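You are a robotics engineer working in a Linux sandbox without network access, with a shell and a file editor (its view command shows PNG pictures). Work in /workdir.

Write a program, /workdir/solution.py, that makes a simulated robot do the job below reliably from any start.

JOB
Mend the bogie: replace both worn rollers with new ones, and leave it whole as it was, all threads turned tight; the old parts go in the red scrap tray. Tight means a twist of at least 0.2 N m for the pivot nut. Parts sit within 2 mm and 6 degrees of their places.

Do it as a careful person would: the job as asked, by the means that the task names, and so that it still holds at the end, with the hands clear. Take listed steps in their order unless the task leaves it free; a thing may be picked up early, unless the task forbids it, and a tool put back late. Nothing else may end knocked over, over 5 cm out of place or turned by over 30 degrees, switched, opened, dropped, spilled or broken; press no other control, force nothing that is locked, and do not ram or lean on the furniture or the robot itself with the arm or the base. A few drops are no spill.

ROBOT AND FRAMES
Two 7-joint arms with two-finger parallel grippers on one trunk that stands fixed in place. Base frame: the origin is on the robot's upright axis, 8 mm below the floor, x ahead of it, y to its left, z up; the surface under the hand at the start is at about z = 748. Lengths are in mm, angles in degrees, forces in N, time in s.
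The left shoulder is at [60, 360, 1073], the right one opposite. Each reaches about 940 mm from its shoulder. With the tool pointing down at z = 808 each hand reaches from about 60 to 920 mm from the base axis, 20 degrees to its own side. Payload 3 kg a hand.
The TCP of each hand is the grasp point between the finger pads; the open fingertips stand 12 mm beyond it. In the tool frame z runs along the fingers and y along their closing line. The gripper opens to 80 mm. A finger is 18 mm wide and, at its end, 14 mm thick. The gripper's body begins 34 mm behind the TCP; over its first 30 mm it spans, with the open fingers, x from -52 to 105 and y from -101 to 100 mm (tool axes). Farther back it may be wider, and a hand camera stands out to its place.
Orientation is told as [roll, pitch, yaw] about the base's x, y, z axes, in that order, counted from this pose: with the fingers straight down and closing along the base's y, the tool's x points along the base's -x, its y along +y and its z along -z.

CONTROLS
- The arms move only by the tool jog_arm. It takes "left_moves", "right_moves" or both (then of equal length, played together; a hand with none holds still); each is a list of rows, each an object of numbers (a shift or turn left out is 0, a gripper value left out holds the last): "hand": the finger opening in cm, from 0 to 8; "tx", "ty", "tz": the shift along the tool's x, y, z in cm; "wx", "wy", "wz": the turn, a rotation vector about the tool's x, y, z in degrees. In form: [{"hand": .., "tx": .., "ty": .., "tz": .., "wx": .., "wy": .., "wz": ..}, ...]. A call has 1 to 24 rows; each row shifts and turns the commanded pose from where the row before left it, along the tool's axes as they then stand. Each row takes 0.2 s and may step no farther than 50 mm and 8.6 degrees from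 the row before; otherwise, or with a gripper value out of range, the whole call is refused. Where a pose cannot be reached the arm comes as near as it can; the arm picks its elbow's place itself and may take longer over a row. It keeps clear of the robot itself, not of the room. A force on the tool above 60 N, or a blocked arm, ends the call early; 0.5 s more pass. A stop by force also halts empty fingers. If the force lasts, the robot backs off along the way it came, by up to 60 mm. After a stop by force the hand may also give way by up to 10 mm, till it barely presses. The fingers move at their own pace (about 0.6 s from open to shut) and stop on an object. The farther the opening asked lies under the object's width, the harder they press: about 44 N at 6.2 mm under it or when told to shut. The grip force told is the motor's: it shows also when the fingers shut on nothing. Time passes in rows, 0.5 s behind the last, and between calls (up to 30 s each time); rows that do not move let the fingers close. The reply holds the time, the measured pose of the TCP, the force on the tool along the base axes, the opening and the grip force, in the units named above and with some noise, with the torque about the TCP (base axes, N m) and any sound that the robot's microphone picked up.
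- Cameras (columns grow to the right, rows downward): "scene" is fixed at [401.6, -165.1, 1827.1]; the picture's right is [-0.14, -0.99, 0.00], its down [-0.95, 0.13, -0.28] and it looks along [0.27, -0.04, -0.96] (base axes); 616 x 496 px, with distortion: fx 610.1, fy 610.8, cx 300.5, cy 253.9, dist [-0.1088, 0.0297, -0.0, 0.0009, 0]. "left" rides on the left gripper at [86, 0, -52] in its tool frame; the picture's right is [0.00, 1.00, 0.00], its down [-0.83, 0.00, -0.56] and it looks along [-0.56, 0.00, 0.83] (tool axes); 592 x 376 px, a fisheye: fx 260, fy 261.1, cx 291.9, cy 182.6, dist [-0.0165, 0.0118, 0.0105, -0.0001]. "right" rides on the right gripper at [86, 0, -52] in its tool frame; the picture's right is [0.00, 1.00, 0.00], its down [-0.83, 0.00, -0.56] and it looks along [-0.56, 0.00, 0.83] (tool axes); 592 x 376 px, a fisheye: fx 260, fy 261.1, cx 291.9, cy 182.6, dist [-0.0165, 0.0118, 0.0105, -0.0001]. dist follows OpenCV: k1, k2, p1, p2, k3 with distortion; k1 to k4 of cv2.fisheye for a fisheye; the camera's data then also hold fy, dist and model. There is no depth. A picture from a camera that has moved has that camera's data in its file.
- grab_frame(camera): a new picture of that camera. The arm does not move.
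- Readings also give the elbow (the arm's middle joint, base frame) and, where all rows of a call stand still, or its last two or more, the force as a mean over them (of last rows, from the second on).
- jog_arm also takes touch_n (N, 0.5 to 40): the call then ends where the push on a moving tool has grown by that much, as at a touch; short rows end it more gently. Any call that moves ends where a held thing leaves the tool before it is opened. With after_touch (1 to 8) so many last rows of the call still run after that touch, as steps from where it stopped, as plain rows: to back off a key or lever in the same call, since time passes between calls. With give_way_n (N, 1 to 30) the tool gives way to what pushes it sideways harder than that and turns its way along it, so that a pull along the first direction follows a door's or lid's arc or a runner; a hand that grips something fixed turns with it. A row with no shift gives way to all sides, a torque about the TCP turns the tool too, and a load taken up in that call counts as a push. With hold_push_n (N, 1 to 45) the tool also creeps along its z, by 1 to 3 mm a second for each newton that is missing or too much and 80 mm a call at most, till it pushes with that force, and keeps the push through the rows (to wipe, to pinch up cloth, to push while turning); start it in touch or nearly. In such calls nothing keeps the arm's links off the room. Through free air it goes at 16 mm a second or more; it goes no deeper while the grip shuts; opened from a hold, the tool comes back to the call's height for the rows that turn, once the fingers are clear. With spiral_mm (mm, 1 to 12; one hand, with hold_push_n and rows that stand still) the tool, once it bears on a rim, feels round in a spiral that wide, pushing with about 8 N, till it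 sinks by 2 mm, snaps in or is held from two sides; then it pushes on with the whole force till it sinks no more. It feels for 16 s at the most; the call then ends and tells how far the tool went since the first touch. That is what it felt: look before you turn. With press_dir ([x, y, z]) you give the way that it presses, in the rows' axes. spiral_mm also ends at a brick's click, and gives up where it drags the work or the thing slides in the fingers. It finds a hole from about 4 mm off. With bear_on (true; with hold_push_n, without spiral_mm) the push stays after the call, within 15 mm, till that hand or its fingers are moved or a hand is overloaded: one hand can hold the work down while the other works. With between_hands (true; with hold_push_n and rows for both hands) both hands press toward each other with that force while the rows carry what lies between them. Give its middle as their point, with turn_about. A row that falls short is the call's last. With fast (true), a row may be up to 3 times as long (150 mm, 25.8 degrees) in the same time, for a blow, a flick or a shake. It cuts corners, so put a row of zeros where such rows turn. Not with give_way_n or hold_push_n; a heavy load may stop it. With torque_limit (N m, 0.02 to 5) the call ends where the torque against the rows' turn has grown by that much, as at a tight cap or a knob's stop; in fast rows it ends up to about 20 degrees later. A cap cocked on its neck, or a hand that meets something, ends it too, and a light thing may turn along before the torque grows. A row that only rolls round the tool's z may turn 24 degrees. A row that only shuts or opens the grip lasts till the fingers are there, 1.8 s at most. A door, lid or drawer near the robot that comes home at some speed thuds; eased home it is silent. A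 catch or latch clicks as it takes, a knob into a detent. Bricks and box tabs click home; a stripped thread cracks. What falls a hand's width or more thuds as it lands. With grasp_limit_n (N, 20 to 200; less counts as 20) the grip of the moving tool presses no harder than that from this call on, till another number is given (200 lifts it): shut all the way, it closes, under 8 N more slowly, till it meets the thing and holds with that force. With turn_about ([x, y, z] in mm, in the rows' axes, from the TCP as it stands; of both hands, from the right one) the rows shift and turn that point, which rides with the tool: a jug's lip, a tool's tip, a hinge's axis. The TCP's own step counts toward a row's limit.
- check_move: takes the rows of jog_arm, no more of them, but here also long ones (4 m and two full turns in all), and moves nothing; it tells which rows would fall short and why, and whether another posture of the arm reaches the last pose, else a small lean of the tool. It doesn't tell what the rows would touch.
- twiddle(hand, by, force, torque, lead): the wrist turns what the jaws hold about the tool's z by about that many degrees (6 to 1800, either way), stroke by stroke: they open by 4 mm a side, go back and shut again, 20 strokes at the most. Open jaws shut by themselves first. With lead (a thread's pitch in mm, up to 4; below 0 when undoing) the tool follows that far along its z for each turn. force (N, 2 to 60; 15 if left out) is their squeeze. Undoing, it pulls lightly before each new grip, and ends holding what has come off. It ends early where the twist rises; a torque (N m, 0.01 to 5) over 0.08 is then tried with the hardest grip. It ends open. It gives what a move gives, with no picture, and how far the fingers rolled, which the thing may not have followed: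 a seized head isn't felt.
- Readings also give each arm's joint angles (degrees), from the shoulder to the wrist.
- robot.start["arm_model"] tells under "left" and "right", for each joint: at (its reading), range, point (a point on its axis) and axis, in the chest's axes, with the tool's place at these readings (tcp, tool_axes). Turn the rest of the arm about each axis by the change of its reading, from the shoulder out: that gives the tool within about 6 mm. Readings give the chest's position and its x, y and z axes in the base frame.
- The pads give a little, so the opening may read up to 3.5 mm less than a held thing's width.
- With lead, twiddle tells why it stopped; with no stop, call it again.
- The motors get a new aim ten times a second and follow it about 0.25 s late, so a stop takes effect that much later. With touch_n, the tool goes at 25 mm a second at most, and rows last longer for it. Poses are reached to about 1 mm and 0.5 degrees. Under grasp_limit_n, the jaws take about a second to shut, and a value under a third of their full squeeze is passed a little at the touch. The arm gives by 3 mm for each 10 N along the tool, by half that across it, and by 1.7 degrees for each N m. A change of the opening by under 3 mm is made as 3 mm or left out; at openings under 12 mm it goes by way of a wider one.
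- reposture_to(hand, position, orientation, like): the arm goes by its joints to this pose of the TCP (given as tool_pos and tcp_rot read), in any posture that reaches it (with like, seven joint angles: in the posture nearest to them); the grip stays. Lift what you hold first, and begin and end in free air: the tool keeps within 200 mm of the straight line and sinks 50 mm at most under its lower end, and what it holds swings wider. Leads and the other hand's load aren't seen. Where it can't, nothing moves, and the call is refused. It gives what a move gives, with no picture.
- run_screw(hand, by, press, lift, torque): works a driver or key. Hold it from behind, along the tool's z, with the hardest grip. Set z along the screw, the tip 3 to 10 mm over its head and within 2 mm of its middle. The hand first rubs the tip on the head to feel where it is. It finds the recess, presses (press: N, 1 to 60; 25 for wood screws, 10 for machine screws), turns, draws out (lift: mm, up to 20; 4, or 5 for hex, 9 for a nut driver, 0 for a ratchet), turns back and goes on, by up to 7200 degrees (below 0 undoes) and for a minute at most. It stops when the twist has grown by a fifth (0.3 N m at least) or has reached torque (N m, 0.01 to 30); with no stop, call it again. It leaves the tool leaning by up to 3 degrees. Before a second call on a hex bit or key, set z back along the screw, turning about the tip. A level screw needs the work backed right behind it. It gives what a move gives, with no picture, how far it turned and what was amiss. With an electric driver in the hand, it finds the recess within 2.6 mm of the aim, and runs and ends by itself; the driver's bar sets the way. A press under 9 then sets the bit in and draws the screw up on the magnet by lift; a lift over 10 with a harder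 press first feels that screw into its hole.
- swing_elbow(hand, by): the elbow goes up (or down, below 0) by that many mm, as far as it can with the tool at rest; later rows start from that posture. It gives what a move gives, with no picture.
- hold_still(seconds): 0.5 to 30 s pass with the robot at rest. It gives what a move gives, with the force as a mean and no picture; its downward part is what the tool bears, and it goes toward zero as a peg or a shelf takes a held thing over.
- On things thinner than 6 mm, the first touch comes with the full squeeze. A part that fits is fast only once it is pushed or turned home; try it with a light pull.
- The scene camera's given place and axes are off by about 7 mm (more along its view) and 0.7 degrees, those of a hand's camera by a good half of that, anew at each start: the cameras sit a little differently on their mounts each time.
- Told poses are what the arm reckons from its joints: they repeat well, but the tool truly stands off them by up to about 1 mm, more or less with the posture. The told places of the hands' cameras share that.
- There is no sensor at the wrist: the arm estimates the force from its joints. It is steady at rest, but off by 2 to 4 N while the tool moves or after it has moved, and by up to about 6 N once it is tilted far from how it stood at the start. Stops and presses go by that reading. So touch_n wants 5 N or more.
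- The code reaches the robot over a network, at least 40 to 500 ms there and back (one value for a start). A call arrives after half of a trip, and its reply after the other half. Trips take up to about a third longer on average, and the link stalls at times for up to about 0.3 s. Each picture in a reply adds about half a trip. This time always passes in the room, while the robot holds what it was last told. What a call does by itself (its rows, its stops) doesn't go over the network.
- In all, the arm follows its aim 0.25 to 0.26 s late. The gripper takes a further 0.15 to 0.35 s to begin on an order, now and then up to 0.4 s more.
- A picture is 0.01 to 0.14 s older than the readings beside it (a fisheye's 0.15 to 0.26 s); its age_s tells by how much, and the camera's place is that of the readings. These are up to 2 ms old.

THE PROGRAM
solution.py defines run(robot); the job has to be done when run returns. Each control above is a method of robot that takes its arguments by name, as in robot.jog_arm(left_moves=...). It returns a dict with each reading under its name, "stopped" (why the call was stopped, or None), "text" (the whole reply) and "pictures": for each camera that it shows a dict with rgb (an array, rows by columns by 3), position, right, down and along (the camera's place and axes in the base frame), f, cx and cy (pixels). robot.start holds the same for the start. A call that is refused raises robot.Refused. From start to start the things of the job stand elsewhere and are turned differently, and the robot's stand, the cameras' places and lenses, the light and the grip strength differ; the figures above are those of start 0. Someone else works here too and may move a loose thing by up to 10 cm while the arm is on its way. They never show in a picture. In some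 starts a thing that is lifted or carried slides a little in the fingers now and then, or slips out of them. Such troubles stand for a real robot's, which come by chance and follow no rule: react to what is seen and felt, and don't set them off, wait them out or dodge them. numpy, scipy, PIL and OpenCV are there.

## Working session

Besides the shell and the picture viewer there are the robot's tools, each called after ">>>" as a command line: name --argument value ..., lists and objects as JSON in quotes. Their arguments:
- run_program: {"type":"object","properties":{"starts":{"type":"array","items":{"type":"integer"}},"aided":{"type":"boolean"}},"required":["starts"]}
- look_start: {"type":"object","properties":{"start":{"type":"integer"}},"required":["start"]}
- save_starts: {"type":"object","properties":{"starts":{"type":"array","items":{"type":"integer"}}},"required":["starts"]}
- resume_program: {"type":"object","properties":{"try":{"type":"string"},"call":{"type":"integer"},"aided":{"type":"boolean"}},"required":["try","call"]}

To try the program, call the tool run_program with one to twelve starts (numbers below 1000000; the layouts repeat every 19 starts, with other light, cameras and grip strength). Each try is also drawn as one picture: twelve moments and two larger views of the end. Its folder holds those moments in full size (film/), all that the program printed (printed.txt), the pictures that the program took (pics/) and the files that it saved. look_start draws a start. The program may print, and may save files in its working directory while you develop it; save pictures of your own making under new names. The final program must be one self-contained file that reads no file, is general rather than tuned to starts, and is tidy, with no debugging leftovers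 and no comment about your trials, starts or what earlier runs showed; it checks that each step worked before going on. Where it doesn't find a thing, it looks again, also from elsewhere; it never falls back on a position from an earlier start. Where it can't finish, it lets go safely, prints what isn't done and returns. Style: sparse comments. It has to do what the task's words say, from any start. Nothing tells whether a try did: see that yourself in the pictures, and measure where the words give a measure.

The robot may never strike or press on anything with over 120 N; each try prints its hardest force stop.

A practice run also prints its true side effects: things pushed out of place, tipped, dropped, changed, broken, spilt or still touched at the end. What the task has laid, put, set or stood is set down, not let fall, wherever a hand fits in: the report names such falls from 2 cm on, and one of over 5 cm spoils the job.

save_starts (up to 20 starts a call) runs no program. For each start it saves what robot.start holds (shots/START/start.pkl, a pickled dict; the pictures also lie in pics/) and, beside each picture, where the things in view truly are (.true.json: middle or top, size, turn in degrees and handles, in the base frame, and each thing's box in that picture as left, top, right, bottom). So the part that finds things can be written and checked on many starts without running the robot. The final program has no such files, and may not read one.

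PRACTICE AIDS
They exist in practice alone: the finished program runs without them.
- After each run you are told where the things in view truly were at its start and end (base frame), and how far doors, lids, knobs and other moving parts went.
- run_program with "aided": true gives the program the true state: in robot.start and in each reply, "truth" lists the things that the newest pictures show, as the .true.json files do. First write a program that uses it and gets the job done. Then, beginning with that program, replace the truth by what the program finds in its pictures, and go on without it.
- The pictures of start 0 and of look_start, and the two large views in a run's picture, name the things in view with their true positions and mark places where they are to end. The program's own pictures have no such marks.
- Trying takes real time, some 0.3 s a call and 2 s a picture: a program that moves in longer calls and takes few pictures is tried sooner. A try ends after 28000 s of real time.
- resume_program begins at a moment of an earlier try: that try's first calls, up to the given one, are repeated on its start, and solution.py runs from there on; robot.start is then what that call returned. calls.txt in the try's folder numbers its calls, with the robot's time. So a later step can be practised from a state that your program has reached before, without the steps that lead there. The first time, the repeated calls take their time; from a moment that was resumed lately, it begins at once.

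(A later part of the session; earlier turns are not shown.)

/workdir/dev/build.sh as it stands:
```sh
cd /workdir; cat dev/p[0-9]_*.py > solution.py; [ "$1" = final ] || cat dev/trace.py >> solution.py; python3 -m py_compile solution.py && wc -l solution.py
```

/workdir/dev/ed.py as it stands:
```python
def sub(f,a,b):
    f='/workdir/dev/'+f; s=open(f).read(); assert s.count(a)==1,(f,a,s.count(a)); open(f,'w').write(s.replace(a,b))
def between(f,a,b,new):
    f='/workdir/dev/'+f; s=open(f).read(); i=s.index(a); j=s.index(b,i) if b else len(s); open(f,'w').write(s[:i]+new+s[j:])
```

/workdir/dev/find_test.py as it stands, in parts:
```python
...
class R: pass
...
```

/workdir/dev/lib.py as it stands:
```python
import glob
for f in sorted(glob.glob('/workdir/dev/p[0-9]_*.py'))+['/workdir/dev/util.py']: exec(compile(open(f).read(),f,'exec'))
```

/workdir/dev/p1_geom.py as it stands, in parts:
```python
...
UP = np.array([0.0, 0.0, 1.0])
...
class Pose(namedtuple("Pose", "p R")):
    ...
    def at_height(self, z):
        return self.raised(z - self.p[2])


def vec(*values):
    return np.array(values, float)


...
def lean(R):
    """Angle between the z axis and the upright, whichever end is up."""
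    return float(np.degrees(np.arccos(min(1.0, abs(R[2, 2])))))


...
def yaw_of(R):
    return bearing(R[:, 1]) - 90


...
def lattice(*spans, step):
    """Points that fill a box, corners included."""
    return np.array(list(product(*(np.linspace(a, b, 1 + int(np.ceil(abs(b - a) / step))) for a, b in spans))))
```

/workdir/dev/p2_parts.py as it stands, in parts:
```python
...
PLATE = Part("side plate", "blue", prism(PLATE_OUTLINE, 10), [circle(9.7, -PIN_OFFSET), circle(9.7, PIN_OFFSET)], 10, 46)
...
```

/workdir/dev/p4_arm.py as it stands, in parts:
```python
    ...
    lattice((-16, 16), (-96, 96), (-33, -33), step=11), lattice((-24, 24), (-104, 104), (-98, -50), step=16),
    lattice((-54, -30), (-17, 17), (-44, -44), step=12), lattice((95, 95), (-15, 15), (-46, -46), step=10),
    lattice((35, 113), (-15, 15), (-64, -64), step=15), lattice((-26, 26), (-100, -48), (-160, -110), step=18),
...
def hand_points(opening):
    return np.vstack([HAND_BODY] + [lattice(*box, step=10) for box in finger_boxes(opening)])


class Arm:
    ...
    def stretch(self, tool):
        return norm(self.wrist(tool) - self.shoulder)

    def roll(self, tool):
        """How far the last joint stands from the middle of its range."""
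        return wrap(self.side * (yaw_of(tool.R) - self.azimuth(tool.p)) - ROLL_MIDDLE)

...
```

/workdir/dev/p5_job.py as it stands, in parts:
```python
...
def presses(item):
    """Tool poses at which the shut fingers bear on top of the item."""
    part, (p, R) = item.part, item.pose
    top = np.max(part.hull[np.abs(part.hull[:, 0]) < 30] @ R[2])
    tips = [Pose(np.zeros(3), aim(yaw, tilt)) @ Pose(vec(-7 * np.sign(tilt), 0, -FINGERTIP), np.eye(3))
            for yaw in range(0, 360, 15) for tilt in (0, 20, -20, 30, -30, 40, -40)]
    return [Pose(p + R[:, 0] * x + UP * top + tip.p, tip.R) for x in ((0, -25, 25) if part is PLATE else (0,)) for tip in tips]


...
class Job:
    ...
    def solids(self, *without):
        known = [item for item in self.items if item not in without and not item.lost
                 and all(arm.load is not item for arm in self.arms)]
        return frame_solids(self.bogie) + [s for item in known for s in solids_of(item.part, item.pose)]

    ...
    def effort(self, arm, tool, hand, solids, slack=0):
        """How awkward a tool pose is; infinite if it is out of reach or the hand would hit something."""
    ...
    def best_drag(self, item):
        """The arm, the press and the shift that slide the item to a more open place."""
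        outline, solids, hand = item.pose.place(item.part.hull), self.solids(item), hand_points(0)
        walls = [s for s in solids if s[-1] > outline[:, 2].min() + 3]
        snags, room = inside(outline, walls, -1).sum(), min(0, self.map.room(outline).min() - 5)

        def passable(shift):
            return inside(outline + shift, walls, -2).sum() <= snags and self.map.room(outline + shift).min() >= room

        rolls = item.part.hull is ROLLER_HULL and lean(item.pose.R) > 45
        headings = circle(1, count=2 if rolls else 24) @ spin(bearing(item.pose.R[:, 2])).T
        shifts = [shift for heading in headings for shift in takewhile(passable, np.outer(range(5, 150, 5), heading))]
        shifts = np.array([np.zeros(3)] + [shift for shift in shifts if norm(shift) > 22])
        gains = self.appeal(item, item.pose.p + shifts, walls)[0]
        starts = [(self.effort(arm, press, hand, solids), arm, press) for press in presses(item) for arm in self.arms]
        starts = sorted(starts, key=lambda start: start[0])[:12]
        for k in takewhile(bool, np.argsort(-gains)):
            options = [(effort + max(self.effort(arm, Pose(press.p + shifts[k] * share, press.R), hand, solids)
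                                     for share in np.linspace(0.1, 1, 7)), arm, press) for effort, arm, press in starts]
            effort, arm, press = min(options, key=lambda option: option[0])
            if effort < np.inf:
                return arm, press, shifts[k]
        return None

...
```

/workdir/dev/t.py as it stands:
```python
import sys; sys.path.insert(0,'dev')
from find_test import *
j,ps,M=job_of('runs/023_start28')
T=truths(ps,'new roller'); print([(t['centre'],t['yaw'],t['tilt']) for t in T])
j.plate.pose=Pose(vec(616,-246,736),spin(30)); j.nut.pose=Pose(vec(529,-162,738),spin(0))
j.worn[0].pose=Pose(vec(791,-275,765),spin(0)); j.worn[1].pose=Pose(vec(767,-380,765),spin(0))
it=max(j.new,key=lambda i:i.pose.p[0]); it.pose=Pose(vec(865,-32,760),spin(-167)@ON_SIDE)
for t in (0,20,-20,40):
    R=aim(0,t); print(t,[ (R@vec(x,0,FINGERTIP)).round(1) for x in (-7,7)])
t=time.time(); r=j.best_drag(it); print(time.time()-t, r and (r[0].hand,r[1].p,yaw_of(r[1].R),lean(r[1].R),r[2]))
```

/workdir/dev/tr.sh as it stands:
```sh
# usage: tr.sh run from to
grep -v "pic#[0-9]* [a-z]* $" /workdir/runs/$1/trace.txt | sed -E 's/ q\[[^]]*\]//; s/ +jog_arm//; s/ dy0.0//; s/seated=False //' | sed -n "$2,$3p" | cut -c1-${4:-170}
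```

```bash
cd /workdir; grep -v "pic#[0-9]* [a-z]* $" runs/026_start28/trace.txt | sed -E 's/ q\[[^]]*\]//; s/ +jog_arm//; s/ dy0.0//' | cut -c1-180 | sed -n 17,100p
```

```text
-- best_drag right [862.2 -31.6 802.6] yaw -165 tilt 40 by [-26 102 0]
10 t457 l [480.6 400.8 1079.0] [-0.2 0.1 -0.2] w79.9 F[0 -0 1]  
11 t462 r [695.1 -136.1 964.3] [0.4 31.0 151.4] w79.9 F[2 -0 0]  
12 t464 r [758.5 -60.0 929.9] [0.4 40.0 -165.0] w79.9 F[2 -1 0]  
-- follow new roller True [863.7 -31.6 759.7] y-166.3 l90.0 ag1.00 co0.98 ERR [-1.3 0.4 -0.3] tilt90
14 t466 r [860.5 -31.4 930.4] [-0.2 39.8 -165.3] w79.9 F[3 -0 0]  
15 t467 r [861.3 -32.1 857.6] [0.0 40.1 -165.6] w79.9 F[4 -1 0]  
-- follow new roller True [863.9 -33.0 759.7] y-167.2 l90.0 ag0.99 co0.99 ERR [-1.1 -1.0 -0.3] tilt90
17 t468 r [861.7 -33.2 844.9] [-0.1 39.9 -166.3] w0.0 F[2 -1 0]  
18 t469 r [861.7 -33.2 844.9] [-0.1 39.9 -166.3] w0.0 F[2 -1 0]  
19 t471 r [861.8 -33.6 822.3] [0.0 39.7 -166.3] w0.0 F[3 1 1] {'touch_n': 6} STOP r 8: touch
20 t474 r [863.1 -32.6 818.2] [-0.1 38.4 -166.3] w0.0 F[11 1 17] {'hold_push_n': 18.0} 
!! TROUBLE in drag : the new roller cannot be felt
>> recover 
21 t474 l [480.1 400.2 1079.4] [-0.2 0.1 -0.1] w79.9 F[1 -0 0]  
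22 t476 r [863.1 -32.8 818.0] [-0.1 38.3 -166.4] w50.2 F[1 0 0]  
23 t478 r [857.5 -33.9 917.8] [0.1 40.2 -166.3] w50.2 F[2 -2 -0]  
24 t479 r [863.2 -33.2 931.1] [0.1 38.3 -166.2] w50.2 F[3 -1 0]  
>> find new roller
25 t483 r [793.5 -97.3 940.1] [0.2 -10.2 102.0] w79.9 F[1 0 -1]  
27 t487 r [792.9 -61.6 941.3] [-0.1 -20.3 21.9] w79.9 F[2 0 0]  
29 t490 r [768.2 -36.4 941.0] [0.0 -10.1 -57.7] w79.9 F[1 1 0]  
-- sits_at new roller False [775.5 -153.7 799.1] y90.4 l0.0 ag0.00 co-0.02 ERR [-89.5 -121.7 39.1] tilt90
-- sits_at new roller False [775.1 -57.7 798.8] y90.4 l0.0 ag0.00 co0.01 ERR [-89.9 -25.7 38.8] tilt90
-- recognise new roller True seated=False [864.8 -31.1 759.7] y13.9 l90.0 ag0.93 co0.84 ERR [-0.2 0.9 -0.3] tilt90
>> pick new roller
-- best_grip None
>> drag new roller
-- best_drag right [862.4 -31.8 802.6] yaw -165 tilt 40 by [-25 102 0]
31 t499 r [743.8 -58.6 934.2] [0.2 20.1 94.0] w79.9 F[-0 1 -1]  
32 t503 r [758.2 -59.4 930.8] [-0.3 40.1 -165.3] w79.9 F[3 -2 0]  
-- follow new roller True [864.8 -31.5 759.7] y13.7 l90.0 ag1.00 co0.98 ERR [-0.2 0.5 -0.3] tilt90
34 t504 r [862.3 -32.8 929.9] [0.1 39.6 -164.9] w79.9 F[3 -2 0]  
35 t506 r [862.3 -31.1 857.4] [0.0 40.2 -165.0] w79.9 F[3 -2 -0]  
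-- follow new roller True [864.0 -32.8 759.7] y13.0 l90.0 ag0.98 co0.99 ERR [-1.0 -0.8 -0.3] tilt90
37 t507 r [861.5 -33.9 844.9] [-0.2 39.8 -166.2] w0.0 F[3 -2 -0]  
38 t508 r [861.5 -33.9 844.5] [-0.2 39.8 -166.1] w0.0 F[3 -2 -1]  
39 t510 r [862.1 -33.8 822.0] [-0.2 39.7 -166.2] w0.0 F[4 -2 1] {'touch_n': 6} STOP r 8: touch
40 t512 r [862.8 -32.9 818.6] [-0.2 38.3 -165.9] w0.0 F[10 1 17] {'hold_push_n': 18.0} 
!! TROUBLE in drag : the new roller cannot be felt
>> recover 
41 t513 l [480.0 400.2 1079.4] [-0.2 0.1 -0.2] w79.9 F[-0 -1 -2]  
42 t515 r [862.8 -33.0 818.4] [-0.1 38.2 -165.8] w50.0 F[2 -1 0]  
43 t517 r [858.2 -34.4 918.1] [0.1 40.0 -166.3] w50.0 F[2 -1 -1]  
44 t518 r [862.5 -32.8 930.4] [-0.1 38.3 -165.3] w50.0 F[2 -1 0]  
>> find new roller
45 t522 r [793.3 -96.9 941.6] [0.0 -10.1 101.8] w79.9 F[1 -0 0]  
47 t526 r [793.4 -61.5 940.7] [-0.1 -19.8 22.1] w79.9 F[1 -1 -1]  
49 t529 r [767.6 -36.3 940.4] [0.1 -10.0 -57.7] w79.9 F[1 -0 -1]  
-- sits_at new roller False [775.5 -154.0 801.0] y90.4 l0.0 ag0.01 co-0.00 ERR [-89.5 -122.0 41.0] tilt90
-- sits_at new roller False [774.5 -57.9 794.3] y90.3 l0.0 ag0.01 co-0.02 ERR [-90.5 -25.9 34.3] tilt90
-- recognise new roller True seated=False [865.4 -31.6 759.7] y13.4 l90.0 ag0.98 co0.84 ERR [0.4 0.4 -0.3] tilt90
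>> pick new roller
-- best_grip None
>> drag new roller
-- best_drag right [862.9 -32.3 802.6] yaw -165 tilt 40 by [-23 97 0]
51 t538 r [743.8 -58.4 934.1] [0.2 19.9 94.0] w79.9 F[0 0 -1]  
52 t542 r [759.4 -60.0 930.2] [-0.2 40.2 -165.2] w79.9 F[2 -2 -0]  
-- follow new roller True [864.4 -31.8 759.7] y13.2 l90.0 ag1.00 co0.98 ERR [-0.6 0.2 -0.3] tilt90
54 t543 r [861.9 -32.5 930.5] [0.0 39.8 -165.1] w79.9 F[3 -2 1]  
55 t544 r [861.9 -32.5 857.8] [0.0 39.9 -165.1] w79.9 F[2 -1 0]  
-- follow new roller True [863.9 -32.5 759.7] y12.9 l90.0 ag0.99 co0.99 ERR [-1.1 -0.5 -0.3] tilt90
57 t546 r [861.3 -33.2 845.1] [0.1 40.1 -165.6] w0.0 F[3 -1 -1]  
58 t546 r [861.3 -33.2 845.1] [0.1 40.1 -165.6] w0.0 F[3 -1 -0]  
59 t548 r [862.4 -32.5 821.9] [0.1 40.0 -165.6] w0.0 F[3 -1 1] {'touch_n': 6} STOP r 8: touch
60 t551 r [863.2 -32.1 817.4] [-0.2 38.2 -165.5] w0.0 F[10 2 17] {'hold_push_n': 18.0} 
!! TROUBLE in drag : the new roller cannot be felt
>> recover 
61 t551 l [480.1 400.2 1079.4] [-0.2 0.1 -0.2] w79.9 F[2 0 0]  
62 t554 r [863.2 -32.2 817.2] [-0.2 38.1 -165.6] w49.9 F[2 -1 -0]  
63 t556 r [857.3 -33.6 918.0] [0.0 40.1 -165.4] w49.9 F[3 -0 -0]  
64 t556 r [863.7 -32.2 930.9] [-0.2 38.0 -165.6] w49.9 F[2 -1 -1]  
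>> find new roller
65 t561 r [793.1 -97.3 940.5] [0.1 -10.0 102.2] w79.7 F[1 0 -1]  
67 t564 r [793.5 -60.3 940.6] [0.1 -20.1 22.1] w79.7 F[2 -2 0]  
69 t568 r [767.6 -36.1 941.0] [-0.1 -10.2 -57.9] w79.7 F[1 0 -1]  
-- sits_at new roller False [775.4 -153.7 799.4] y90.4 l0.0 ag0.01 co-0.00 ERR [-89.6 -121.7 39.4] tilt90
-- sits_at new roller False [774.9 -57.8 796.9] y90.3 l0.0 ag0.01 co0.00 ERR [-90.1 -25.8 36.9] tilt90
-- recognise new roller True seated=False [864.9 -31.2 759.7] y13.6 l90.0 ag0.97 co0.84 ERR [-0.1 0.8 -0.3] tilt90
>> pick new roller
-- best_grip None
>> drag new roller
-- best_drag right [862.4 -31.9 802.6] yaw -165 tilt 40 by [-24 97 0]
71 t576 r [744.2 -58.7 934.9] [-0.3 19.7 93.8] w79.7 F[0 -0 -2]  
```

```bash
cd /workdir; python3 - <<'E'
import sys; sys.path.insert(0,'dev')
from ed import *
sub('p4_arm.py','lattice((-54, -30), (-17, 17), (-44, -44), step=12), lattice((95, 95), (-15, 15), (-46, -46), step=10),','lattice((-57, -30), (-17, 17), (-86, -44), step=14), lattice((95, 95), (-15, 15), (-46, -46), step=10),')
E
cat >> dev/t.py <<'E'
S=j.solids(it); h=hand_points(0)
L=sorted([(j.effort(a,p,h,S),a.hand,round(yaw_of(p.R)),round(lean(p.R)),round(a.stretch(p)),round(a.roll(p))) for p in presses(it) for a in j.arms])
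print(L[:10])
for a in j.arms: print(a.hand,[(round(yaw_of(p.R)),round(lean(p.R)),round(a.stretch(p))) for p in presses(it) if a.stretch(p)<716 and abs(a.roll(p))<145])
E
python3 dev/t.py | tail -4
```

```text
0.3028714656829834 None
[(inf, 'left', -255, 0, 810, 176), (inf, 'left', -255, 20, 772, 176), (inf, 'left', -255, 20, 858, 176), (inf, 'left', -255, 30, 756, 176), (inf, 'left', -255, 30, 887, 176), (inf, 'left', -255, 40, 743, 176), (inf, 'left', -255, 40, 915, 176), (inf, 'left', -240, 0, 810, -169), (inf, 'left', -240, 20, 761, -169), (inf, 'left', -240, 20, 870, -169)]
left [(-210, 40, 713), (-195, 40, 714), (-30, 40, 713), (-15, 40, 714)]
right [(0, 30, 708), (0, 40, 692), (15, 30, 703), (15, 40, 688), (30, 30, 703), (30, 40, 688), (45, 30, 708), (45, 40, 692), (60, 40, 704), (-195, 40, 703), (-180, 30, 708), (-180, 40, 692), (-165, 30, 703), (-165, 40, 688), (-150, 30, 703), (-150, 40, 688), (-15, 40, 703)]
```

```bash
cd /workdir; python3 - <<'E'
import sys; sys.path.insert(0,'dev')
from ed import *
f='p5_job.py'
sub(f,'''    return [Pose(p + R[:, 0] * x + UP * top + tip.p, tip.R) for x in ((0, -25, 25) if part is PLATE else (0,)) for tip in tips]
''','''    along = 25 * R[:, 0] if part is PLATE else 0.3 * part.height * R[:, 2] * [1, 1, 0]
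    return [Pose(p + along * k + UP * top + tip.p, tip.R) for k in (0, -1, 1) for tip in tips]
''')
sub(f,"starts = sorted(starts, key=lambda start: start[0])[:12]","starts = sorted(starts, key=lambda start: start[0])[:24]")
E
python3 dev/t.py | tail -4 | cut -c1-400;  sh dev/build.sh; python3 dev/mkresume.py 023_start28 173 3 3
```

```text
0.7470617294311523 None
[(np.float64(12.854596598461223), 'right', 0, 40, 696, 68), (np.float64(13.04649013089375), 'right', -150, 30, 701, -144), (np.float64(13.720600165812773), 'left', 0, 40, 708, 70), (np.float64(14.926145243901743), 'right', -180, 40, 696, -112), (np.float64(15.71442946020624), 'left', -180, 40, 708, -110), (inf, 'left', -255, 0, 799, 175), (inf, 'left', -255, 0, 810, 176), (inf, 'left', -255, 0, 82
left [(-210, 40, 713), (-195, 40, 714), (-30, 40, 713), (-15, 40, 714), (0, 40, 708), (-210, 40, 702), (-195, 40, 703), (-180, 40, 708), (-60, 40, 716), (-45, 40, 706), (-30, 40, 702), (-15, 40, 703)]
right [(0, 30, 708), (0, 40, 692), (15, 30, 703), (15, 40, 688), (30, 30, 703), (30, 40, 688), (45, 30, 708), (45, 40, 692), (60, 40, 704), (-195, 40, 703), (-180, 30, 708), (-180, 40, 692), (-165, 30, 703), (-165, 40, 688), (-150, 30, 703), (-150, 40, 688), (-15, 40, 703), (0, 30, 705), (0, 40, 689), (15, 30, 700), (15, 40, 685), (30, 30, 701), (30, 40, 685), (45, 30, 706), (45, 40, 690), (60, 40
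1536 solution.py
```

```bash
cd /workdir; cat >> dev/t.py <<'E'
print('---')
for p in presses(it):
  for a in j.arms:
    if j.effort(a,p,h,S)<np.inf:
        print(a.hand,p.p,round(yaw_of(p.R)),p.R[:,2],[ (round(float(j.effort(a,q,h,S)),1),round(a.stretch(q)),round(a.stretch(q.at_height(j.cruise)))) for s in (0,.1,.3,.6,1) for q in [Pose(p.p+s*vec(-22,97,0),p.R)]])
E
python3 dev/t.py | sed -n '/---/,$p'
```

```text
---
right [868.97 -49.58 803.15] -150 [ 0.43  0.25 -0.87] [(13.0, 701, 688), (15.6, 702, 689), (inf, 705, 692), (inf, 710, 698), (inf, 719, 707)]
left [858.41 -14.46 802.92] 0 [ 0.64  0.   -0.77] [(13.7, 708, 692), (inf, 702, 685), (12.6, 690, 672), (inf, 672, 654), (3.5, 650, 631)]
right [858.41 -14.46 802.92] 0 [ 0.64  0.   -0.77] [(12.9, 696, 678), (inf, 698, 681), (13.5, 703, 686), (inf, 710, 694), (inf, 723, 707)]
left [858.41 -14.46 802.92] -180 [ 0.64 -0.   -0.77] [(15.7, 708, 692), (inf, 702, 685), (14.7, 690, 672), (inf, 672, 654), (5.8, 650, 631)]
right [858.41 -14.46 802.92] -180 [ 0.64 -0.   -0.77] [(14.9, 696, 678), (inf, 698, 681), (15.5, 703, 686), (inf, 710, 694), (inf, 723, 707)]
```

```bash
cd /workdir; python3 - <<'E'
import sys; sys.path.insert(0,'dev')
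from ed import *
f='p5_job.py'
sub(f,"for yaw in range(0, 360, 15) for tilt in (0, 20, -20, 30, -30, 40, -40)]","for yaw in range(0, 360, 10) for tilt in range(-40, 41, 4)]")
E
python3 dev/t.py | sed -n '6p;/---/,$p' | head -20 | cut -c1-220;  sh dev/build.sh; python3 dev/mkresume.py 023_start28 173 3 3
```

```text
0.4547743797302246 ('right', array([858.45, -14.9 , 802.92]), 10.0, 39.99999999999999, array([-16.87,  73.08,   0.  ]))
---
right [864.22 -33.36 803.07] 60 [ 0.29  0.51 -0.81] [(13.7, 709, 696), (inf, 710, 697), (inf, 713, 699), (inf, 717, 704), (inf, 725, 711)]
right [868.55 -49.83 803.14] -150 [ 0.46  0.26 -0.85] [(14.2, 697, 683), (16.8, 698, 684), (inf, 701, 687), (12.9, 707, 693), (inf, 715, 701)]
right [869.4  -49.34 803.15] -150 [ 0.41  0.23 -0.88] [(12.2, 705, 693), (14.8, 706, 694), (inf, 709, 697), (inf, 714, 703), (inf, 723, 712)]
right [860.37 -14.46 803.14] 0 [ 0.53  0.   -0.85] [(7.7, 708, 695), (8.5, 710, 697), (inf, 715, 702), (inf, 722, 710), (inf, 735, 723)]
right [859.38 -14.46 803.07] 0 [ 0.59  0.   -0.81] [(9.7, 701, 686), (11.4, 703, 688), (11.0, 708, 693), (inf, 716, 702), (inf, 728, 714)]
left [858.41 -14.46 802.92] 0 [ 0.64  0.   -0.77] [(13.7, 708, 692), (inf, 702, 685), (12.6, 690, 672), (inf, 672, 654), (3.5, 650, 631)]
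right [858.41 -14.46 802.92] 0 [ 0.64  0.   -0.77] [(12.9, 696, 678), (inf, 698, 681), (13.5, 703, 686), (inf, 710, 694), (inf, 723, 707)]
right [860.38 -14.56 803.14] 10 [ 0.52  0.09 -0.85] [(10.7, 704, 690), (6.9, 706, 692), (6.2, 710, 697), (inf, 717, 704), (inf, 729, 716)]
right [859.41 -14.73 803.07] 10 [ 0.58  0.1  -0.81] [(10.9, 697, 681), (6.9, 699, 683), (6.1, 703, 688), (inf, 711, 695), (inf, 722, 707)]
right [858.45 -14.9  802.92] 10 [ 0.63  0.11 -0.77] [(11.5, 692, 673), (7.3, 694, 675), (6.8, 698, 680), (7.0, 705, 687), (inf, 717, 699)]
left [858.41 -14.46 802.92] -180 [ 0.64 -0.   -0.77] [(15.7, 708, 692), (inf, 702, 685), (14.7, 690, 672), (inf, 672, 654), (5.8, 650, 631)]
right [858.41 -14.46 802.92] -180 [ 0.64 -0.   -0.77] [(14.9, 696, 678), (inf, 698, 681), (15.5, 703, 686), (inf, 710, 694), (inf, 723, 707)]
right [859.38 -14.46 803.07] -180 [ 0.59 -0.   -0.81] [(11.8, 701, 686), (13.5, 703, 688), (13.0, 708, 693), (inf, 716, 702), (inf, 728, 714)]
right [860.37 -14.46 803.14] -180 [ 0.53 -0.   -0.85] [(10.1, 708, 695), (10.6, 710, 697), (inf, 715, 702), (inf, 722, 710), (inf, 735, 723)]
right [861.33 -14.32 803.15] -160 [ 0.44  0.16 -0.88] [(14.1, 710, 698), (inf, 711, 700), (inf, 716, 704), (inf, 723, 711), (inf, 734, 722)]
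right [861.3  -14.26 803.15] -150 [ 0.41  0.23 -0.88] [(14.9, 710, 698), (inf, 712, 700), (inf, 716, 704), (inf, 722, 711), (inf, 733, 721)]
1536 solution.py
```

>>> resume_program --try "023_start28" --call 173 --aided true

```text
start 28: the program ran to its end; ended at 701 s after 165 calls; force stops 0; side effects: none; picture: runs/027_start28/film.png
truly, at the start (base frame, mm): side plate middle [776.0, -106.0, 835.0], turned -90.0 degrees; new roller middle [853.0, 126.0, 761.0], turned 106.0 degrees; new roller middle [668.0, -16.0, 761.0], turned -92.0 degrees; pivot nut middle [776.0, -106.0, 851.0], turned -169.0 degrees; worn roller middle [775.0, -58.0, 799.0], turned -90.0 degrees; worn roller middle [776.0, -154.0, 799.0], turned -90.0 degrees; red scrap tray top [791.0, -326.0, 735.0], turned -90.0 degrees
truly, at the end (base frame, mm): side plate middle [776.0, -107.0, 835.0], turned -90.0 degrees; new roller middle [776.0, -155.0, 799.0], turned 0.0 degrees; new roller middle [775.0, -58.0, 799.0], turned -76.0 degrees; pivot nut middle [529.0, -162.0, 738.0], turned 92.0 degrees; worn roller middle [791.0, -275.0, 765.0], turned -120.0 degrees; worn roller middle [767.0, -380.0, 765.0], turned 0.0 degrees; red scrap tray top [791.0, -326.0, 735.0], turned -90.0 degrees
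t590 TROUBLE follow the new roller is no longer where it was
The bogie is mended.
```

```bash
cd /workdir; grep -v "pic#[0-9]* [a-z]* $" runs/027_start28/trace.txt | sed -E 's/ q\[[^]]*\]//; s/ +jog_arm//; s/ dy0.0//' | cut -c1-180 | grep "recognise\|best_\|hold_push\|touch\|check_grip\|TROUBLE" | head -40
```

```text
-- recognise new roller True seated=False [864.8 -31.1 759.7] y-165.9 l90.0 ag0.66 co0.85 ERR [-0.2 0.9 -0.3] tilt90
-- best_grip None
-- best_drag right [857.9 -14.1 802.6] yaw 10 tilt 40 by [-20 78 0]
18 t468 r [859.1 -14.5 802.9] [0.0 -40.0 8.5] w0.0 F[2 -1 0] {'touch_n': 6} 
19 t471 r [861.2 -14.0 802.4] [0.2 -40.9 8.5] w0.0 F[2 -2 18] {'hold_push_n': 18.0} 
20 t474 r [842.2 64.0 802.3] [0.3 -40.9 8.4] w0.0 F[2 -3 19] {'hold_push_n': 18.0} 
-- recognise new roller True seated=False [842.3 45.9 759.7] y-166.2 l90.0 ag0.94 co0.84 ERR [0.3 1.9 -0.3] tilt90
-- recognise new roller True seated=False [842.6 46.1 759.7] y-165.4 l90.0 ag0.95 co0.85 ERR [0.6 2.1 -0.3] tilt90
-- best_grip left [840.5 53.9 764.9] yaw -75 tilt 35
44 t522 l [839.8 52.9 765.0] [0.0 -35.1 -75.5] w79.9 F[2 1 2] {'touch_n': 7} 
-- check_grip held [-3.4 -0.6 7.0] [-94.2 94.2 -48.9] | [656.9 115.9 858.9] y-30.0 l0.1 ag0.98 co0.70 ERR [1.9 1.9 1.9] tilt179
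-- check_grip held [-3.1 -0.6 6.7] [-94.2 94.2 -48.9] | [655.2 114.4 784.8] y-30.0 l0.1 ag0.96 co0.72 ERR [2.2 2.4 1.8] tilt179
54 t538 l [656.9 117.4 769.2] [0.4 55.0 60.4] w57.2 F[1 1 -2] {'touch_n': 7} STOP r 9: touch
-- best_grip right [655.4 112.8 778.7] yaw 60 tilt 10
67 t558 r [653.2 113.2 778.5] [0.2 -10.2 59.9] w79.9 F[0 -0 0] {'touch_n': 7} 
-- check_grip held [3.6 0.4 15.9] [121.9 -122.1 -11.0] | [775.6 -153.0 895.1] y-30.0 l0.1 ag0.82 co0.68 ERR [-0.4 1.0 1.1] tilt180
-- check_grip held [3.6 0.2 16.5] [121.9 -122.1 -11.0] | [775.7 -154.6 893.8] y-29.5 l0.1 ag0.83 co0.68 ERR [-0.3 1.4 0.8] tilt180
80 t578 r [776.1 -153.4 823.2] [0.2 -10.2 60.4] w57.6 F[1 1 -5] {'touch_n': 7} STOP r 24: touch
81 t579 r [776.4 -153.0 816.2] [0.1 -10.3 60.4] w57.4 F[-8 -1 13] {'hold_push_n': 14} 
-- best_grip right [668.0 -16.0 779.0] yaw 28 tilt 0
!! TROUBLE in follow : the new roller is no longer where it was
-- recognise new roller True seated=False [629.1 23.8 760.7] y0.0 l0.0 ag0.96 co0.68 ERR [-0.9 0.8 -0.3] tilt0
-- best_grip right [629.1 23.8 778.7] yaw 60 tilt 0
106 t617 r [629.7 24.3 778.7] [0.1 0.1 59.8] w79.6 F[1 1 -0] {'touch_n': 7} 
-- check_grip held [-0.0 0.0 17.5] [-89.7 155.9 0.2] | [775.6 -58.1 894.2] y15.1 l0.1 ag0.67 co0.63 ERR [-0.4 0.9 1.2] tilt0
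-- check_grip held [-0.1 -0.1 17.8] [-89.7 155.9 0.2] | [774.6 -57.9 893.3] y15.6 l0.2 ag0.67 co0.62 ERR [-0.4 1.1 0.3] tilt0
117 t632 r [775.2 -57.3 818.1] [0.0 -0.1 75.4] w57.6 F[4 2 -3] {'touch_n': 7} 
118 t634 r [775.3 -57.2 817.1] [0.1 0.0 75.4] w57.6 F[2 0 -2] {'touch_n': 7} STOP r 3: touch
-- best_grip right [616.0 -246.0 744.5] yaw 30 tilt 0
129 t647 r [616.8 -245.1 743.8] [0.3 -0.3 30.8] w70.6 F[1 0 -0] {'touch_n': 7} 
!! TROUBLE in pick : the side plate slipped out
-- recognise side plate True seated=False [615.6 -243.8 735.7] y30.5 l0.0 ag0.96 co0.78 ERR [0.6 0.2 -0.3] dy0.5 tilt0
-- best_grip right [615.6 -243.8 744.2] yaw 30 tilt 0
148 t678 r [616.0 -243.3 744.7] [0.2 -0.1 30.1] w70.9 F[1 2 -0] {'touch_n': 7} 
-- check_grip held [0.5 0.2 8.6] [-0.3 -179.9 -0.3] | [775.6 -105.0 875.2] y90.4 l0.1 ag0.53 co0.67 ERR [-0.4 1.0 0.2] dy0.4 tilt0
-- check_grip held [0.3 0.2 8.7] [-0.3 -179.9 -0.3] | [775.5 -105.3 875.2] y90.4 l0.1 ag0.51 co0.68 ERR [-0.5 0.7 0.2] dy0.4 tilt0
158 t692 r [775.4 -105.2 843.8] [-0.1 0.0 90.1] w45.4 F[1 0 -3] {'touch_n': 7} STOP r 13: touch
```

```bash
cd /workdir; sh dev/build.sh; timeout 550 python3 dev/plan_test.py 2>&1 | grep -c FAIL
```

```text
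1536 solution.py
0
```

>>> run_program --starts '[31,32,33,34,35,36,37,38,39,40,41,42]'

```text
start 31: the program ran to its end; ended at 731 s after 287 calls; force stops 0; side effects: none; picture: runs/028_start31/film.png
truly, at the start (base frame, mm): side plate middle [768.0, -54.0, 851.0], turned -87.0 degrees; new roller middle [756.0, 102.0, 777.0], turned 79.0 degrees; new roller middle [749.0, 262.0, 777.0], turned 144.0 degrees; pivot nut middle [768.0, -54.0, 867.0], turned 78.0 degrees; worn roller middle [766.0, -6.0, 815.0], turned -87.0 degrees; worn roller middle [770.0, -102.0, 815.0], turned -87.0 degrees; red scrap tray top [793.0, -273.0, 751.0], turned -87.0 degrees; red steel tray middle [793.0, -273.0, 765.0], turned -87.0 degrees
truly, at the end (base frame, mm): side plate middle [768.0, -54.0, 851.0], turned -87.0 degrees; new roller middle [766.0, -6.0, 815.0], turned 66.0 degrees; new roller middle [770.0, -102.0, 815.0], turned 86.0 degrees; pivot nut middle [768.0, -54.0, 864.0], turned -165.0 degrees; worn roller middle [791.0, -220.0, 781.0], turned -117.0 degrees; worn roller middle [795.0, -326.0, 781.0], turned 153.0 degrees; red scrap tray top [793.0, -273.0, 751.0], turned -87.0 degrees
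The bogie is mended.

start 32: the program ran to its end; ended at 705 s after 267 calls; force stops 0; side effects: none; picture: runs/028_start32/film.png
truly, at the start (base frame, mm): side plate middle [768.0, -119.0, 839.0], turned -97.0 degrees; new roller middle [866.0, -32.0, 765.0], turned -17.0 degrees; new roller middle [710.0, 183.0, 765.0], turned -158.0 degrees; pivot nut middle [768.0, -119.0, 854.0], turned 64.0 degrees; worn roller middle [773.0, -71.0, 803.0], turned -97.0 degrees; worn roller middle [762.0, -167.0, 803.0], turned -97.0 degrees; red scrap tray top [757.0, -339.0, 739.0], turned -97.0 degrees; red steel tray middle [757.0, -339.0, 753.0], turned -97.0 degrees
truly, at the end (base frame, mm): side plate middle [768.0, -119.0, 839.0], turned -97.0 degrees; new roller middle [762.0, -167.0, 803.0], turned 36.0 degrees; new roller middle [773.0, -72.0, 803.0], turned 166.0 degrees; pivot nut middle [768.0, -119.0, 851.0], turned -174.0 degrees; worn roller middle [765.0, -287.0, 769.0], turned -127.0 degrees; worn roller middle [750.0, -393.0, 769.0], turned 9.0 degrees; red scrap tray top [757.0, -339.0, 739.0], turned -97.0 degrees; red steel tray middle [757.0, -339.0, 753.0], turned -97.0 degrees
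The bogie is mended.

start 33: the program ran to its end; ended at 669 s after 260 calls; force stops 0; side effects: none; picture: runs/028_start33/film.png
truly, at the start (base frame, mm): side plate middle [757.0, -96.0, 853.0], turned -94.0 degrees; new roller middle [846.0, 51.0, 779.0], turned -41.0 degrees; new roller middle [619.0, -12.0, 779.0], turned 90.0 degrees; pivot nut middle [757.0, -96.0, 869.0], turned 91.0 degrees; worn roller middle [761.0, -48.0, 817.0], turned -94.0 degrees; worn roller middle [754.0, -144.0, 817.0], turned -94.0 degrees; red scrap tray top [757.0, -316.0, 753.0], turned -94.0 degrees
truly, at the end (base frame, mm): side plate middle [757.0, -96.0, 853.0], turned -94.0 degrees; new roller middle [761.0, -48.0, 817.0], turned -75.0 degrees; new roller middle [754.0, -144.0, 817.0], turned -34.0 degrees; pivot nut middle [757.0, -96.0, 865.0], turned -171.0 degrees; worn roller middle [753.0, -368.0, 783.0], turned -80.0 degrees; worn roller middle [787.0, -266.0, 783.0], turned -34.0 degrees; red scrap tray top [757.0, -316.0, 753.0], turned -94.0 degrees; red steel tray middle [757.0, -316.0, 767.0], turned -94.0 degrees
The bogie is mended.

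start 34: the program ran to its end; ended at 643 s after 261 calls; force stops 0; side effects: none; picture: runs/028_start34/film.png
truly, at the start (base frame, mm): side plate middle [773.0, -78.0, 844.0], turned -91.0 degrees; new roller middle [814.0, 115.0, 770.0], turned 128.0 degrees; new roller middle [639.0, 200.0, 770.0], turned -115.0 degrees; pivot nut middle [773.0, -78.0, 859.0], turned 121.0 degrees; worn roller middle [774.0, -30.0, 808.0], turned -91.0 degrees; worn roller middle [773.0, -126.0, 808.0], turned -91.0 degrees; red scrap tray top [785.0, -298.0, 744.0], turned -91.0 degrees
truly, at the end (base frame, mm): side plate middle [774.0, -78.0, 844.0], turned -91.0 degrees; new roller middle [775.0, -30.0, 808.0], turned 112.0 degrees; new roller middle [773.0, -126.0, 808.0], turned -102.0 degrees; pivot nut middle [773.0, -78.0, 856.0], turned 76.0 degrees; worn roller middle [787.0, -247.0, 774.0], turned -121.0 degrees; worn roller middle [785.0, -350.0, 774.0], turned -1.0 degrees; red scrap tray top [785.0, -298.0, 744.0], turned -91.0 degrees
The bogie is mended.

start 35: the program ran to its end; ended at 791 s after 288 calls; force stops 0; side effects: none; picture: runs/028_start35/film.png
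truly, at the start (base frame, mm): side plate middle [780.0, -147.0, 837.0], turned -95.0 degrees; new roller middle [813.0, 127.0, 763.0], turned -104.0 degrees; new roller middle [824.0, 26.0, 763.0], turned 112.0 degrees; pivot nut middle [780.0, -147.0, 849.0], turned -95.0 degrees; worn roller middle [785.0, -99.0, 801.0], turned -95.0 degrees; worn roller middle [776.0, -195.0, 801.0], turned -95.0 degrees; red scrap tray top [774.0, -367.0, 737.0], turned -95.0 degrees; red steel tray middle [774.0, -367.0, 751.0], turned -95.0 degrees
truly, at the end (base frame, mm): side plate middle [781.0, -147.0, 837.0], turned -96.0 degrees; new roller middle [785.0, -99.0, 801.0], turned -139.0 degrees; new roller middle [776.0, -195.0, 801.0], turned 121.0 degrees; pivot nut middle [780.0, -147.0, 849.0], turned -176.0 degrees; worn roller middle [779.0, -316.0, 767.0], turned -126.0 degrees; worn roller middle [772.0, -420.0, 767.0], turned -5.0 degrees; red scrap tray top [774.0, -367.0, 737.0], turned -95.0 degrees; red steel tray middle [774.0, -367.0, 751.0], turned -95.0 degrees
The bogie is mended.

start 36: the program ran to its end; ended at 781 s after 297 calls; force stops 0; side effects: none; picture: runs/028_start36/film.png
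truly, at the start (base frame, mm): side plate middle [744.0, -17.0, 844.0], turned -91.0 degrees; new roller middle [905.0, 265.0, 770.0], turned -65.0 degrees; new roller middle [724.0, 204.0, 770.0], turned -61.0 degrees; pivot nut middle [744.0, -17.0, 857.0], turned 40.0 degrees; worn roller middle [745.0, 31.0, 808.0], turned -91.0 degrees; worn roller middle [744.0, -65.0, 808.0], turned -91.0 degrees; red scrap tray top [756.0, -237.0, 744.0], turned -91.0 degrees; red steel tray middle [756.0, -237.0, 758.0], turned -91.0 degrees
truly, at the end (base frame, mm): side plate middle [745.0, -17.0, 844.0], turned -91.0 degrees; new roller middle [745.0, 31.0, 808.0], turned -111.0 degrees; new roller middle [744.0, -65.0, 808.0], turned -93.0 degrees; pivot nut middle [744.0, -17.0, 857.0], turned 134.0 degrees; worn roller middle [757.0, -185.0, 774.0], turned -121.0 degrees; worn roller middle [756.0, -289.0, 774.0], turned 14.0 degrees; red scrap tray top [756.0, -237.0, 744.0], turned -91.0 degrees
The bogie is mended.

start 37: the program ran to its end; ended at 890 s after 311 calls; force stops 0; side effects: none; picture: runs/028_start37/film.png
truly, at the start (base frame, mm): side plate middle [772.0, -219.0, 844.0], turned -95.0 degrees; new roller middle [770.0, -64.0, 770.0], turned -120.0 degrees; new roller middle [836.0, 40.0, 770.0], turned 162.0 degrees; pivot nut middle [772.0, -219.0, 858.0], turned 138.0 degrees; worn roller middle [776.0, -171.0, 808.0], turned -95.0 degrees; worn roller middle [767.0, -267.0, 808.0], turned -95.0 degrees; red scrap tray top [767.0, -439.0, 744.0], turned -95.0 degrees
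truly, at the end (base frame, mm): side plate middle [772.0, -219.0, 844.0], turned -95.0 degrees; new roller middle [776.0, -171.0, 808.0], turned -96.0 degrees; new roller middle [768.0, -267.0, 808.0], turned -144.0 degrees; pivot nut middle [772.0, -219.0, 857.0], turned 74.0 degrees; worn roller middle [773.0, -389.0, 774.0], turned -125.0 degrees; worn roller middle [760.0, -493.0, 774.0], turned -5.0 degrees; red scrap tray top [767.0, -439.0, 744.0], turned -95.0 degrees; red steel tray middle [767.0, -439.0, 758.0], turned -95.0 degrees
t564 TROUBLE put the side plate did not come to rest where it should
t596 TROUBLE pick the fingers touched something on the way to the side plate
The bogie is mended.

start 38: the program ran to its end; ended at 731 s after 270 calls; force stops 0; side effects: none; picture: runs/028_start38/film.png
truly, at the start (base frame, mm): side plate middle [740.0, -228.0, 852.0], turned -97.0 degrees; new roller middle [660.0, -120.0, 778.0], turned -164.0 degrees; new roller middle [831.0, -90.0, 778.0], turned -111.0 degrees; pivot nut middle [740.0, -228.0, 865.0], turned -97.0 degrees; worn roller middle [745.0, -181.0, 816.0], turned -97.0 degrees; worn roller middle [734.0, -276.0, 816.0], turned -97.0 degrees; red scrap tray top [728.0, -449.0, 752.0], turned -97.0 degrees; red steel tray middle [728.0, -449.0, 766.0], turned -97.0 degrees
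truly, at the end (base frame, mm): side plate middle [740.0, -228.0, 852.0], turned -97.0 degrees; new roller middle [746.0, -181.0, 816.0], turned -111.0 degrees; new roller middle [734.0, -276.0, 816.0], turned -73.0 degrees; pivot nut middle [740.0, -228.0, 865.0], turned -171.0 degrees; worn roller middle [697.0, -497.0, 782.0], turned -157.0 degrees; worn roller middle [760.0, -403.0, 782.0], turned -37.0 degrees; red scrap tray top [728.0, -449.0, 752.0], turned -97.0 degrees; red steel tray middle [728.0, -449.0, 766.0], turned -97.0 degrees
The bogie is mended.

start 39: the program ran to its end; ended at 752 s after 289 calls; force stops 0; side effects: none; picture: runs/028_start39/film.png
truly, at the start (base frame, mm): side plate middle [756.0, 94.0, 842.0], turned -85.0 degrees; new roller middle [646.0, 251.0, 768.0], turned -109.0 degrees; new roller middle [800.0, 271.0, 768.0], turned 84.0 degrees; pivot nut middle [756.0, 94.0, 854.0], turned -85.0 degrees; worn roller middle [752.0, 142.0, 806.0], turned -85.0 degrees; worn roller middle [761.0, 46.0, 806.0], turned -85.0 degrees; red scrap tray top [792.0, -124.0, 742.0], turned -85.0 degrees; red steel tray middle [792.0, -124.0, 756.0], turned -85.0 degrees
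truly, at the end (base frame, mm): side plate middle [756.0, 94.0, 842.0], turned -85.0 degrees; new roller middle [761.0, 46.0, 806.0], turned -149.0 degrees; new roller middle [752.0, 142.0, 806.0], turned 59.0 degrees; pivot nut middle [756.0, 94.0, 854.0], turned 137.0 degrees; worn roller middle [788.0, -75.0, 772.0], turned -85.0 degrees; worn roller middle [796.0, -175.0, 772.0], turned -69.0 degrees; red scrap tray top [792.0, -124.0, 742.0], turned -85.0 degrees
The bogie is mended.

start 40: the program ran to its end; ended at 778 s after 269 calls; force stops 0; side effects: none; picture: runs/028_start40/film.png
truly, at the start (base frame, mm): side plate middle [775.0, -38.0, 834.0], turned -96.0 degrees; new roller middle [699.0, 156.0, 760.0], turned 174.0 degrees; new roller middle [824.0, 199.0, 760.0], turned -71.0 degrees; pivot nut middle [775.0, -38.0, 847.0], turned -2.0 degrees; worn roller middle [781.0, 9.0, 798.0], turned -96.0 degrees; worn roller middle [770.0, -86.0, 798.0], turned -96.0 degrees; red scrap tray top [766.0, -259.0, 734.0], turned -96.0 degrees; red steel tray middle [766.0, -259.0, 748.0], turned -96.0 degrees
truly, at the end (base frame, mm): side plate middle [775.0, -39.0, 834.0], turned -96.0 degrees; new roller middle [770.0, -86.0, 798.0], turned -177.0 degrees; new roller middle [781.0, 9.0, 798.0], turned -123.0 degrees; pivot nut middle [775.0, -38.0, 847.0], turned -56.0 degrees; worn roller middle [773.0, -206.0, 764.0], turned -112.0 degrees; worn roller middle [763.0, -309.0, 764.0], turned -81.0 degrees; red scrap tray top [766.0, -259.0, 734.0], turned -96.0 degrees
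The bogie is mended.

start 41: the program ran to its end; ended at 747 s after 313 calls; force stops 0; side effects: none; picture: runs/028_start41/film.png
truly, at the start (base frame, mm): side plate middle [778.0, 70.0, 841.0], turned -84.0 degrees; new roller middle [620.0, 100.0, 767.0], turned 15.0 degrees; new roller middle [671.0, 337.0, 767.0], turned 16.0 degrees; pivot nut middle [778.0, 70.0, 854.0], turned -84.0 degrees; worn roller middle [773.0, 118.0, 805.0], turned -84.0 degrees; worn roller middle [782.0, 22.0, 805.0], turned -84.0 degrees; red scrap tray top [814.0, -148.0, 741.0], turned -84.0 degrees
truly, at the end (base frame, mm): side plate middle [659.0, 209.0, 742.0], turned -60.0 degrees; new roller middle [773.0, 118.0, 805.0], turned 4.0 degrees; new roller middle [908.0, 14.0, 766.0], turned 7.0 degrees; pivot nut middle [638.0, -30.0, 745.0], turned -29.0 degrees; worn roller middle [771.0, -90.0, 771.0], turned -41.0 degrees; worn roller middle [820.0, -201.0, 771.0], turned -84.0 degrees; red scrap tray top [814.0, -148.0, 741.0], turned -85.0 degrees
t446 TROUBLE follow the new roller is no longer where it was
t565 TROUBLE drag no hand can get at the new roller
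t584 TROUBLE drag no hand can get at the new roller
t636 TROUBLE comb_bench the new roller cannot be found
t650 TROUBLE drag no hand can get at the new roller
t669 TROUBLE drag no hand can get at the new roller
t722 TROUBLE comb_bench the new roller cannot be found
t739 TROUBLE drag no hand can get at the new roller
t743 TROUBLE transfer the new roller could not be brought to its place (no hand can get at the new roller; the new roller cannot be 
Stopped because the new roller could not be brought to its place (no hand can get at the new roller; the new roller cannot be found; the new roller slipped out). Not done: fit the new rollers and the side plate; fit the nut and turn it tight; check the scrap tray.

start 42: the program ran to its end; ended at 734 s after 264 calls; force stops 0; side effects: none; picture: runs/028_start42/film.png
truly, at the start (base frame, mm): side plate middle [738.0, -128.0, 835.0], turned -96.0 degrees; new roller middle [692.0, 14.0, 761.0], turned 65.0 degrees; new roller middle [812.0, 176.0, 761.0], turned 118.0 degrees; pivot nut middle [738.0, -128.0, 851.0], turned 132.0 degrees; worn roller middle [743.0, -80.0, 799.0], turned -96.0 degrees; worn roller middle [732.0, -176.0, 799.0], turned -96.0 degrees; red scrap tray top [729.0, -348.0, 735.0], turned -96.0 degrees; red steel tray middle [729.0, -348.0, 749.0], turned -96.0 degrees
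truly, at the end (base frame, mm): side plate middle [738.0, -128.0, 835.0], turned -96.0 degrees; new roller middle [732.0, -176.0, 799.0], turned -92.0 degrees; new roller middle [743.0, -80.0, 799.0], turned 67.0 degrees; pivot nut middle [738.0, -128.0, 848.0], turned 65.0 degrees; worn roller middle [735.0, -298.0, 765.0], turned -81.0 degrees; worn roller middle [723.0, -400.0, 765.0], turned 9.0 degrees; red scrap tray top [729.0, -348.0, 735.0], turned -96.0 degrees; red steel tray middle [729.0, -348.0, 749.0], turned -96.0 degrees
The bogie is mended.
```

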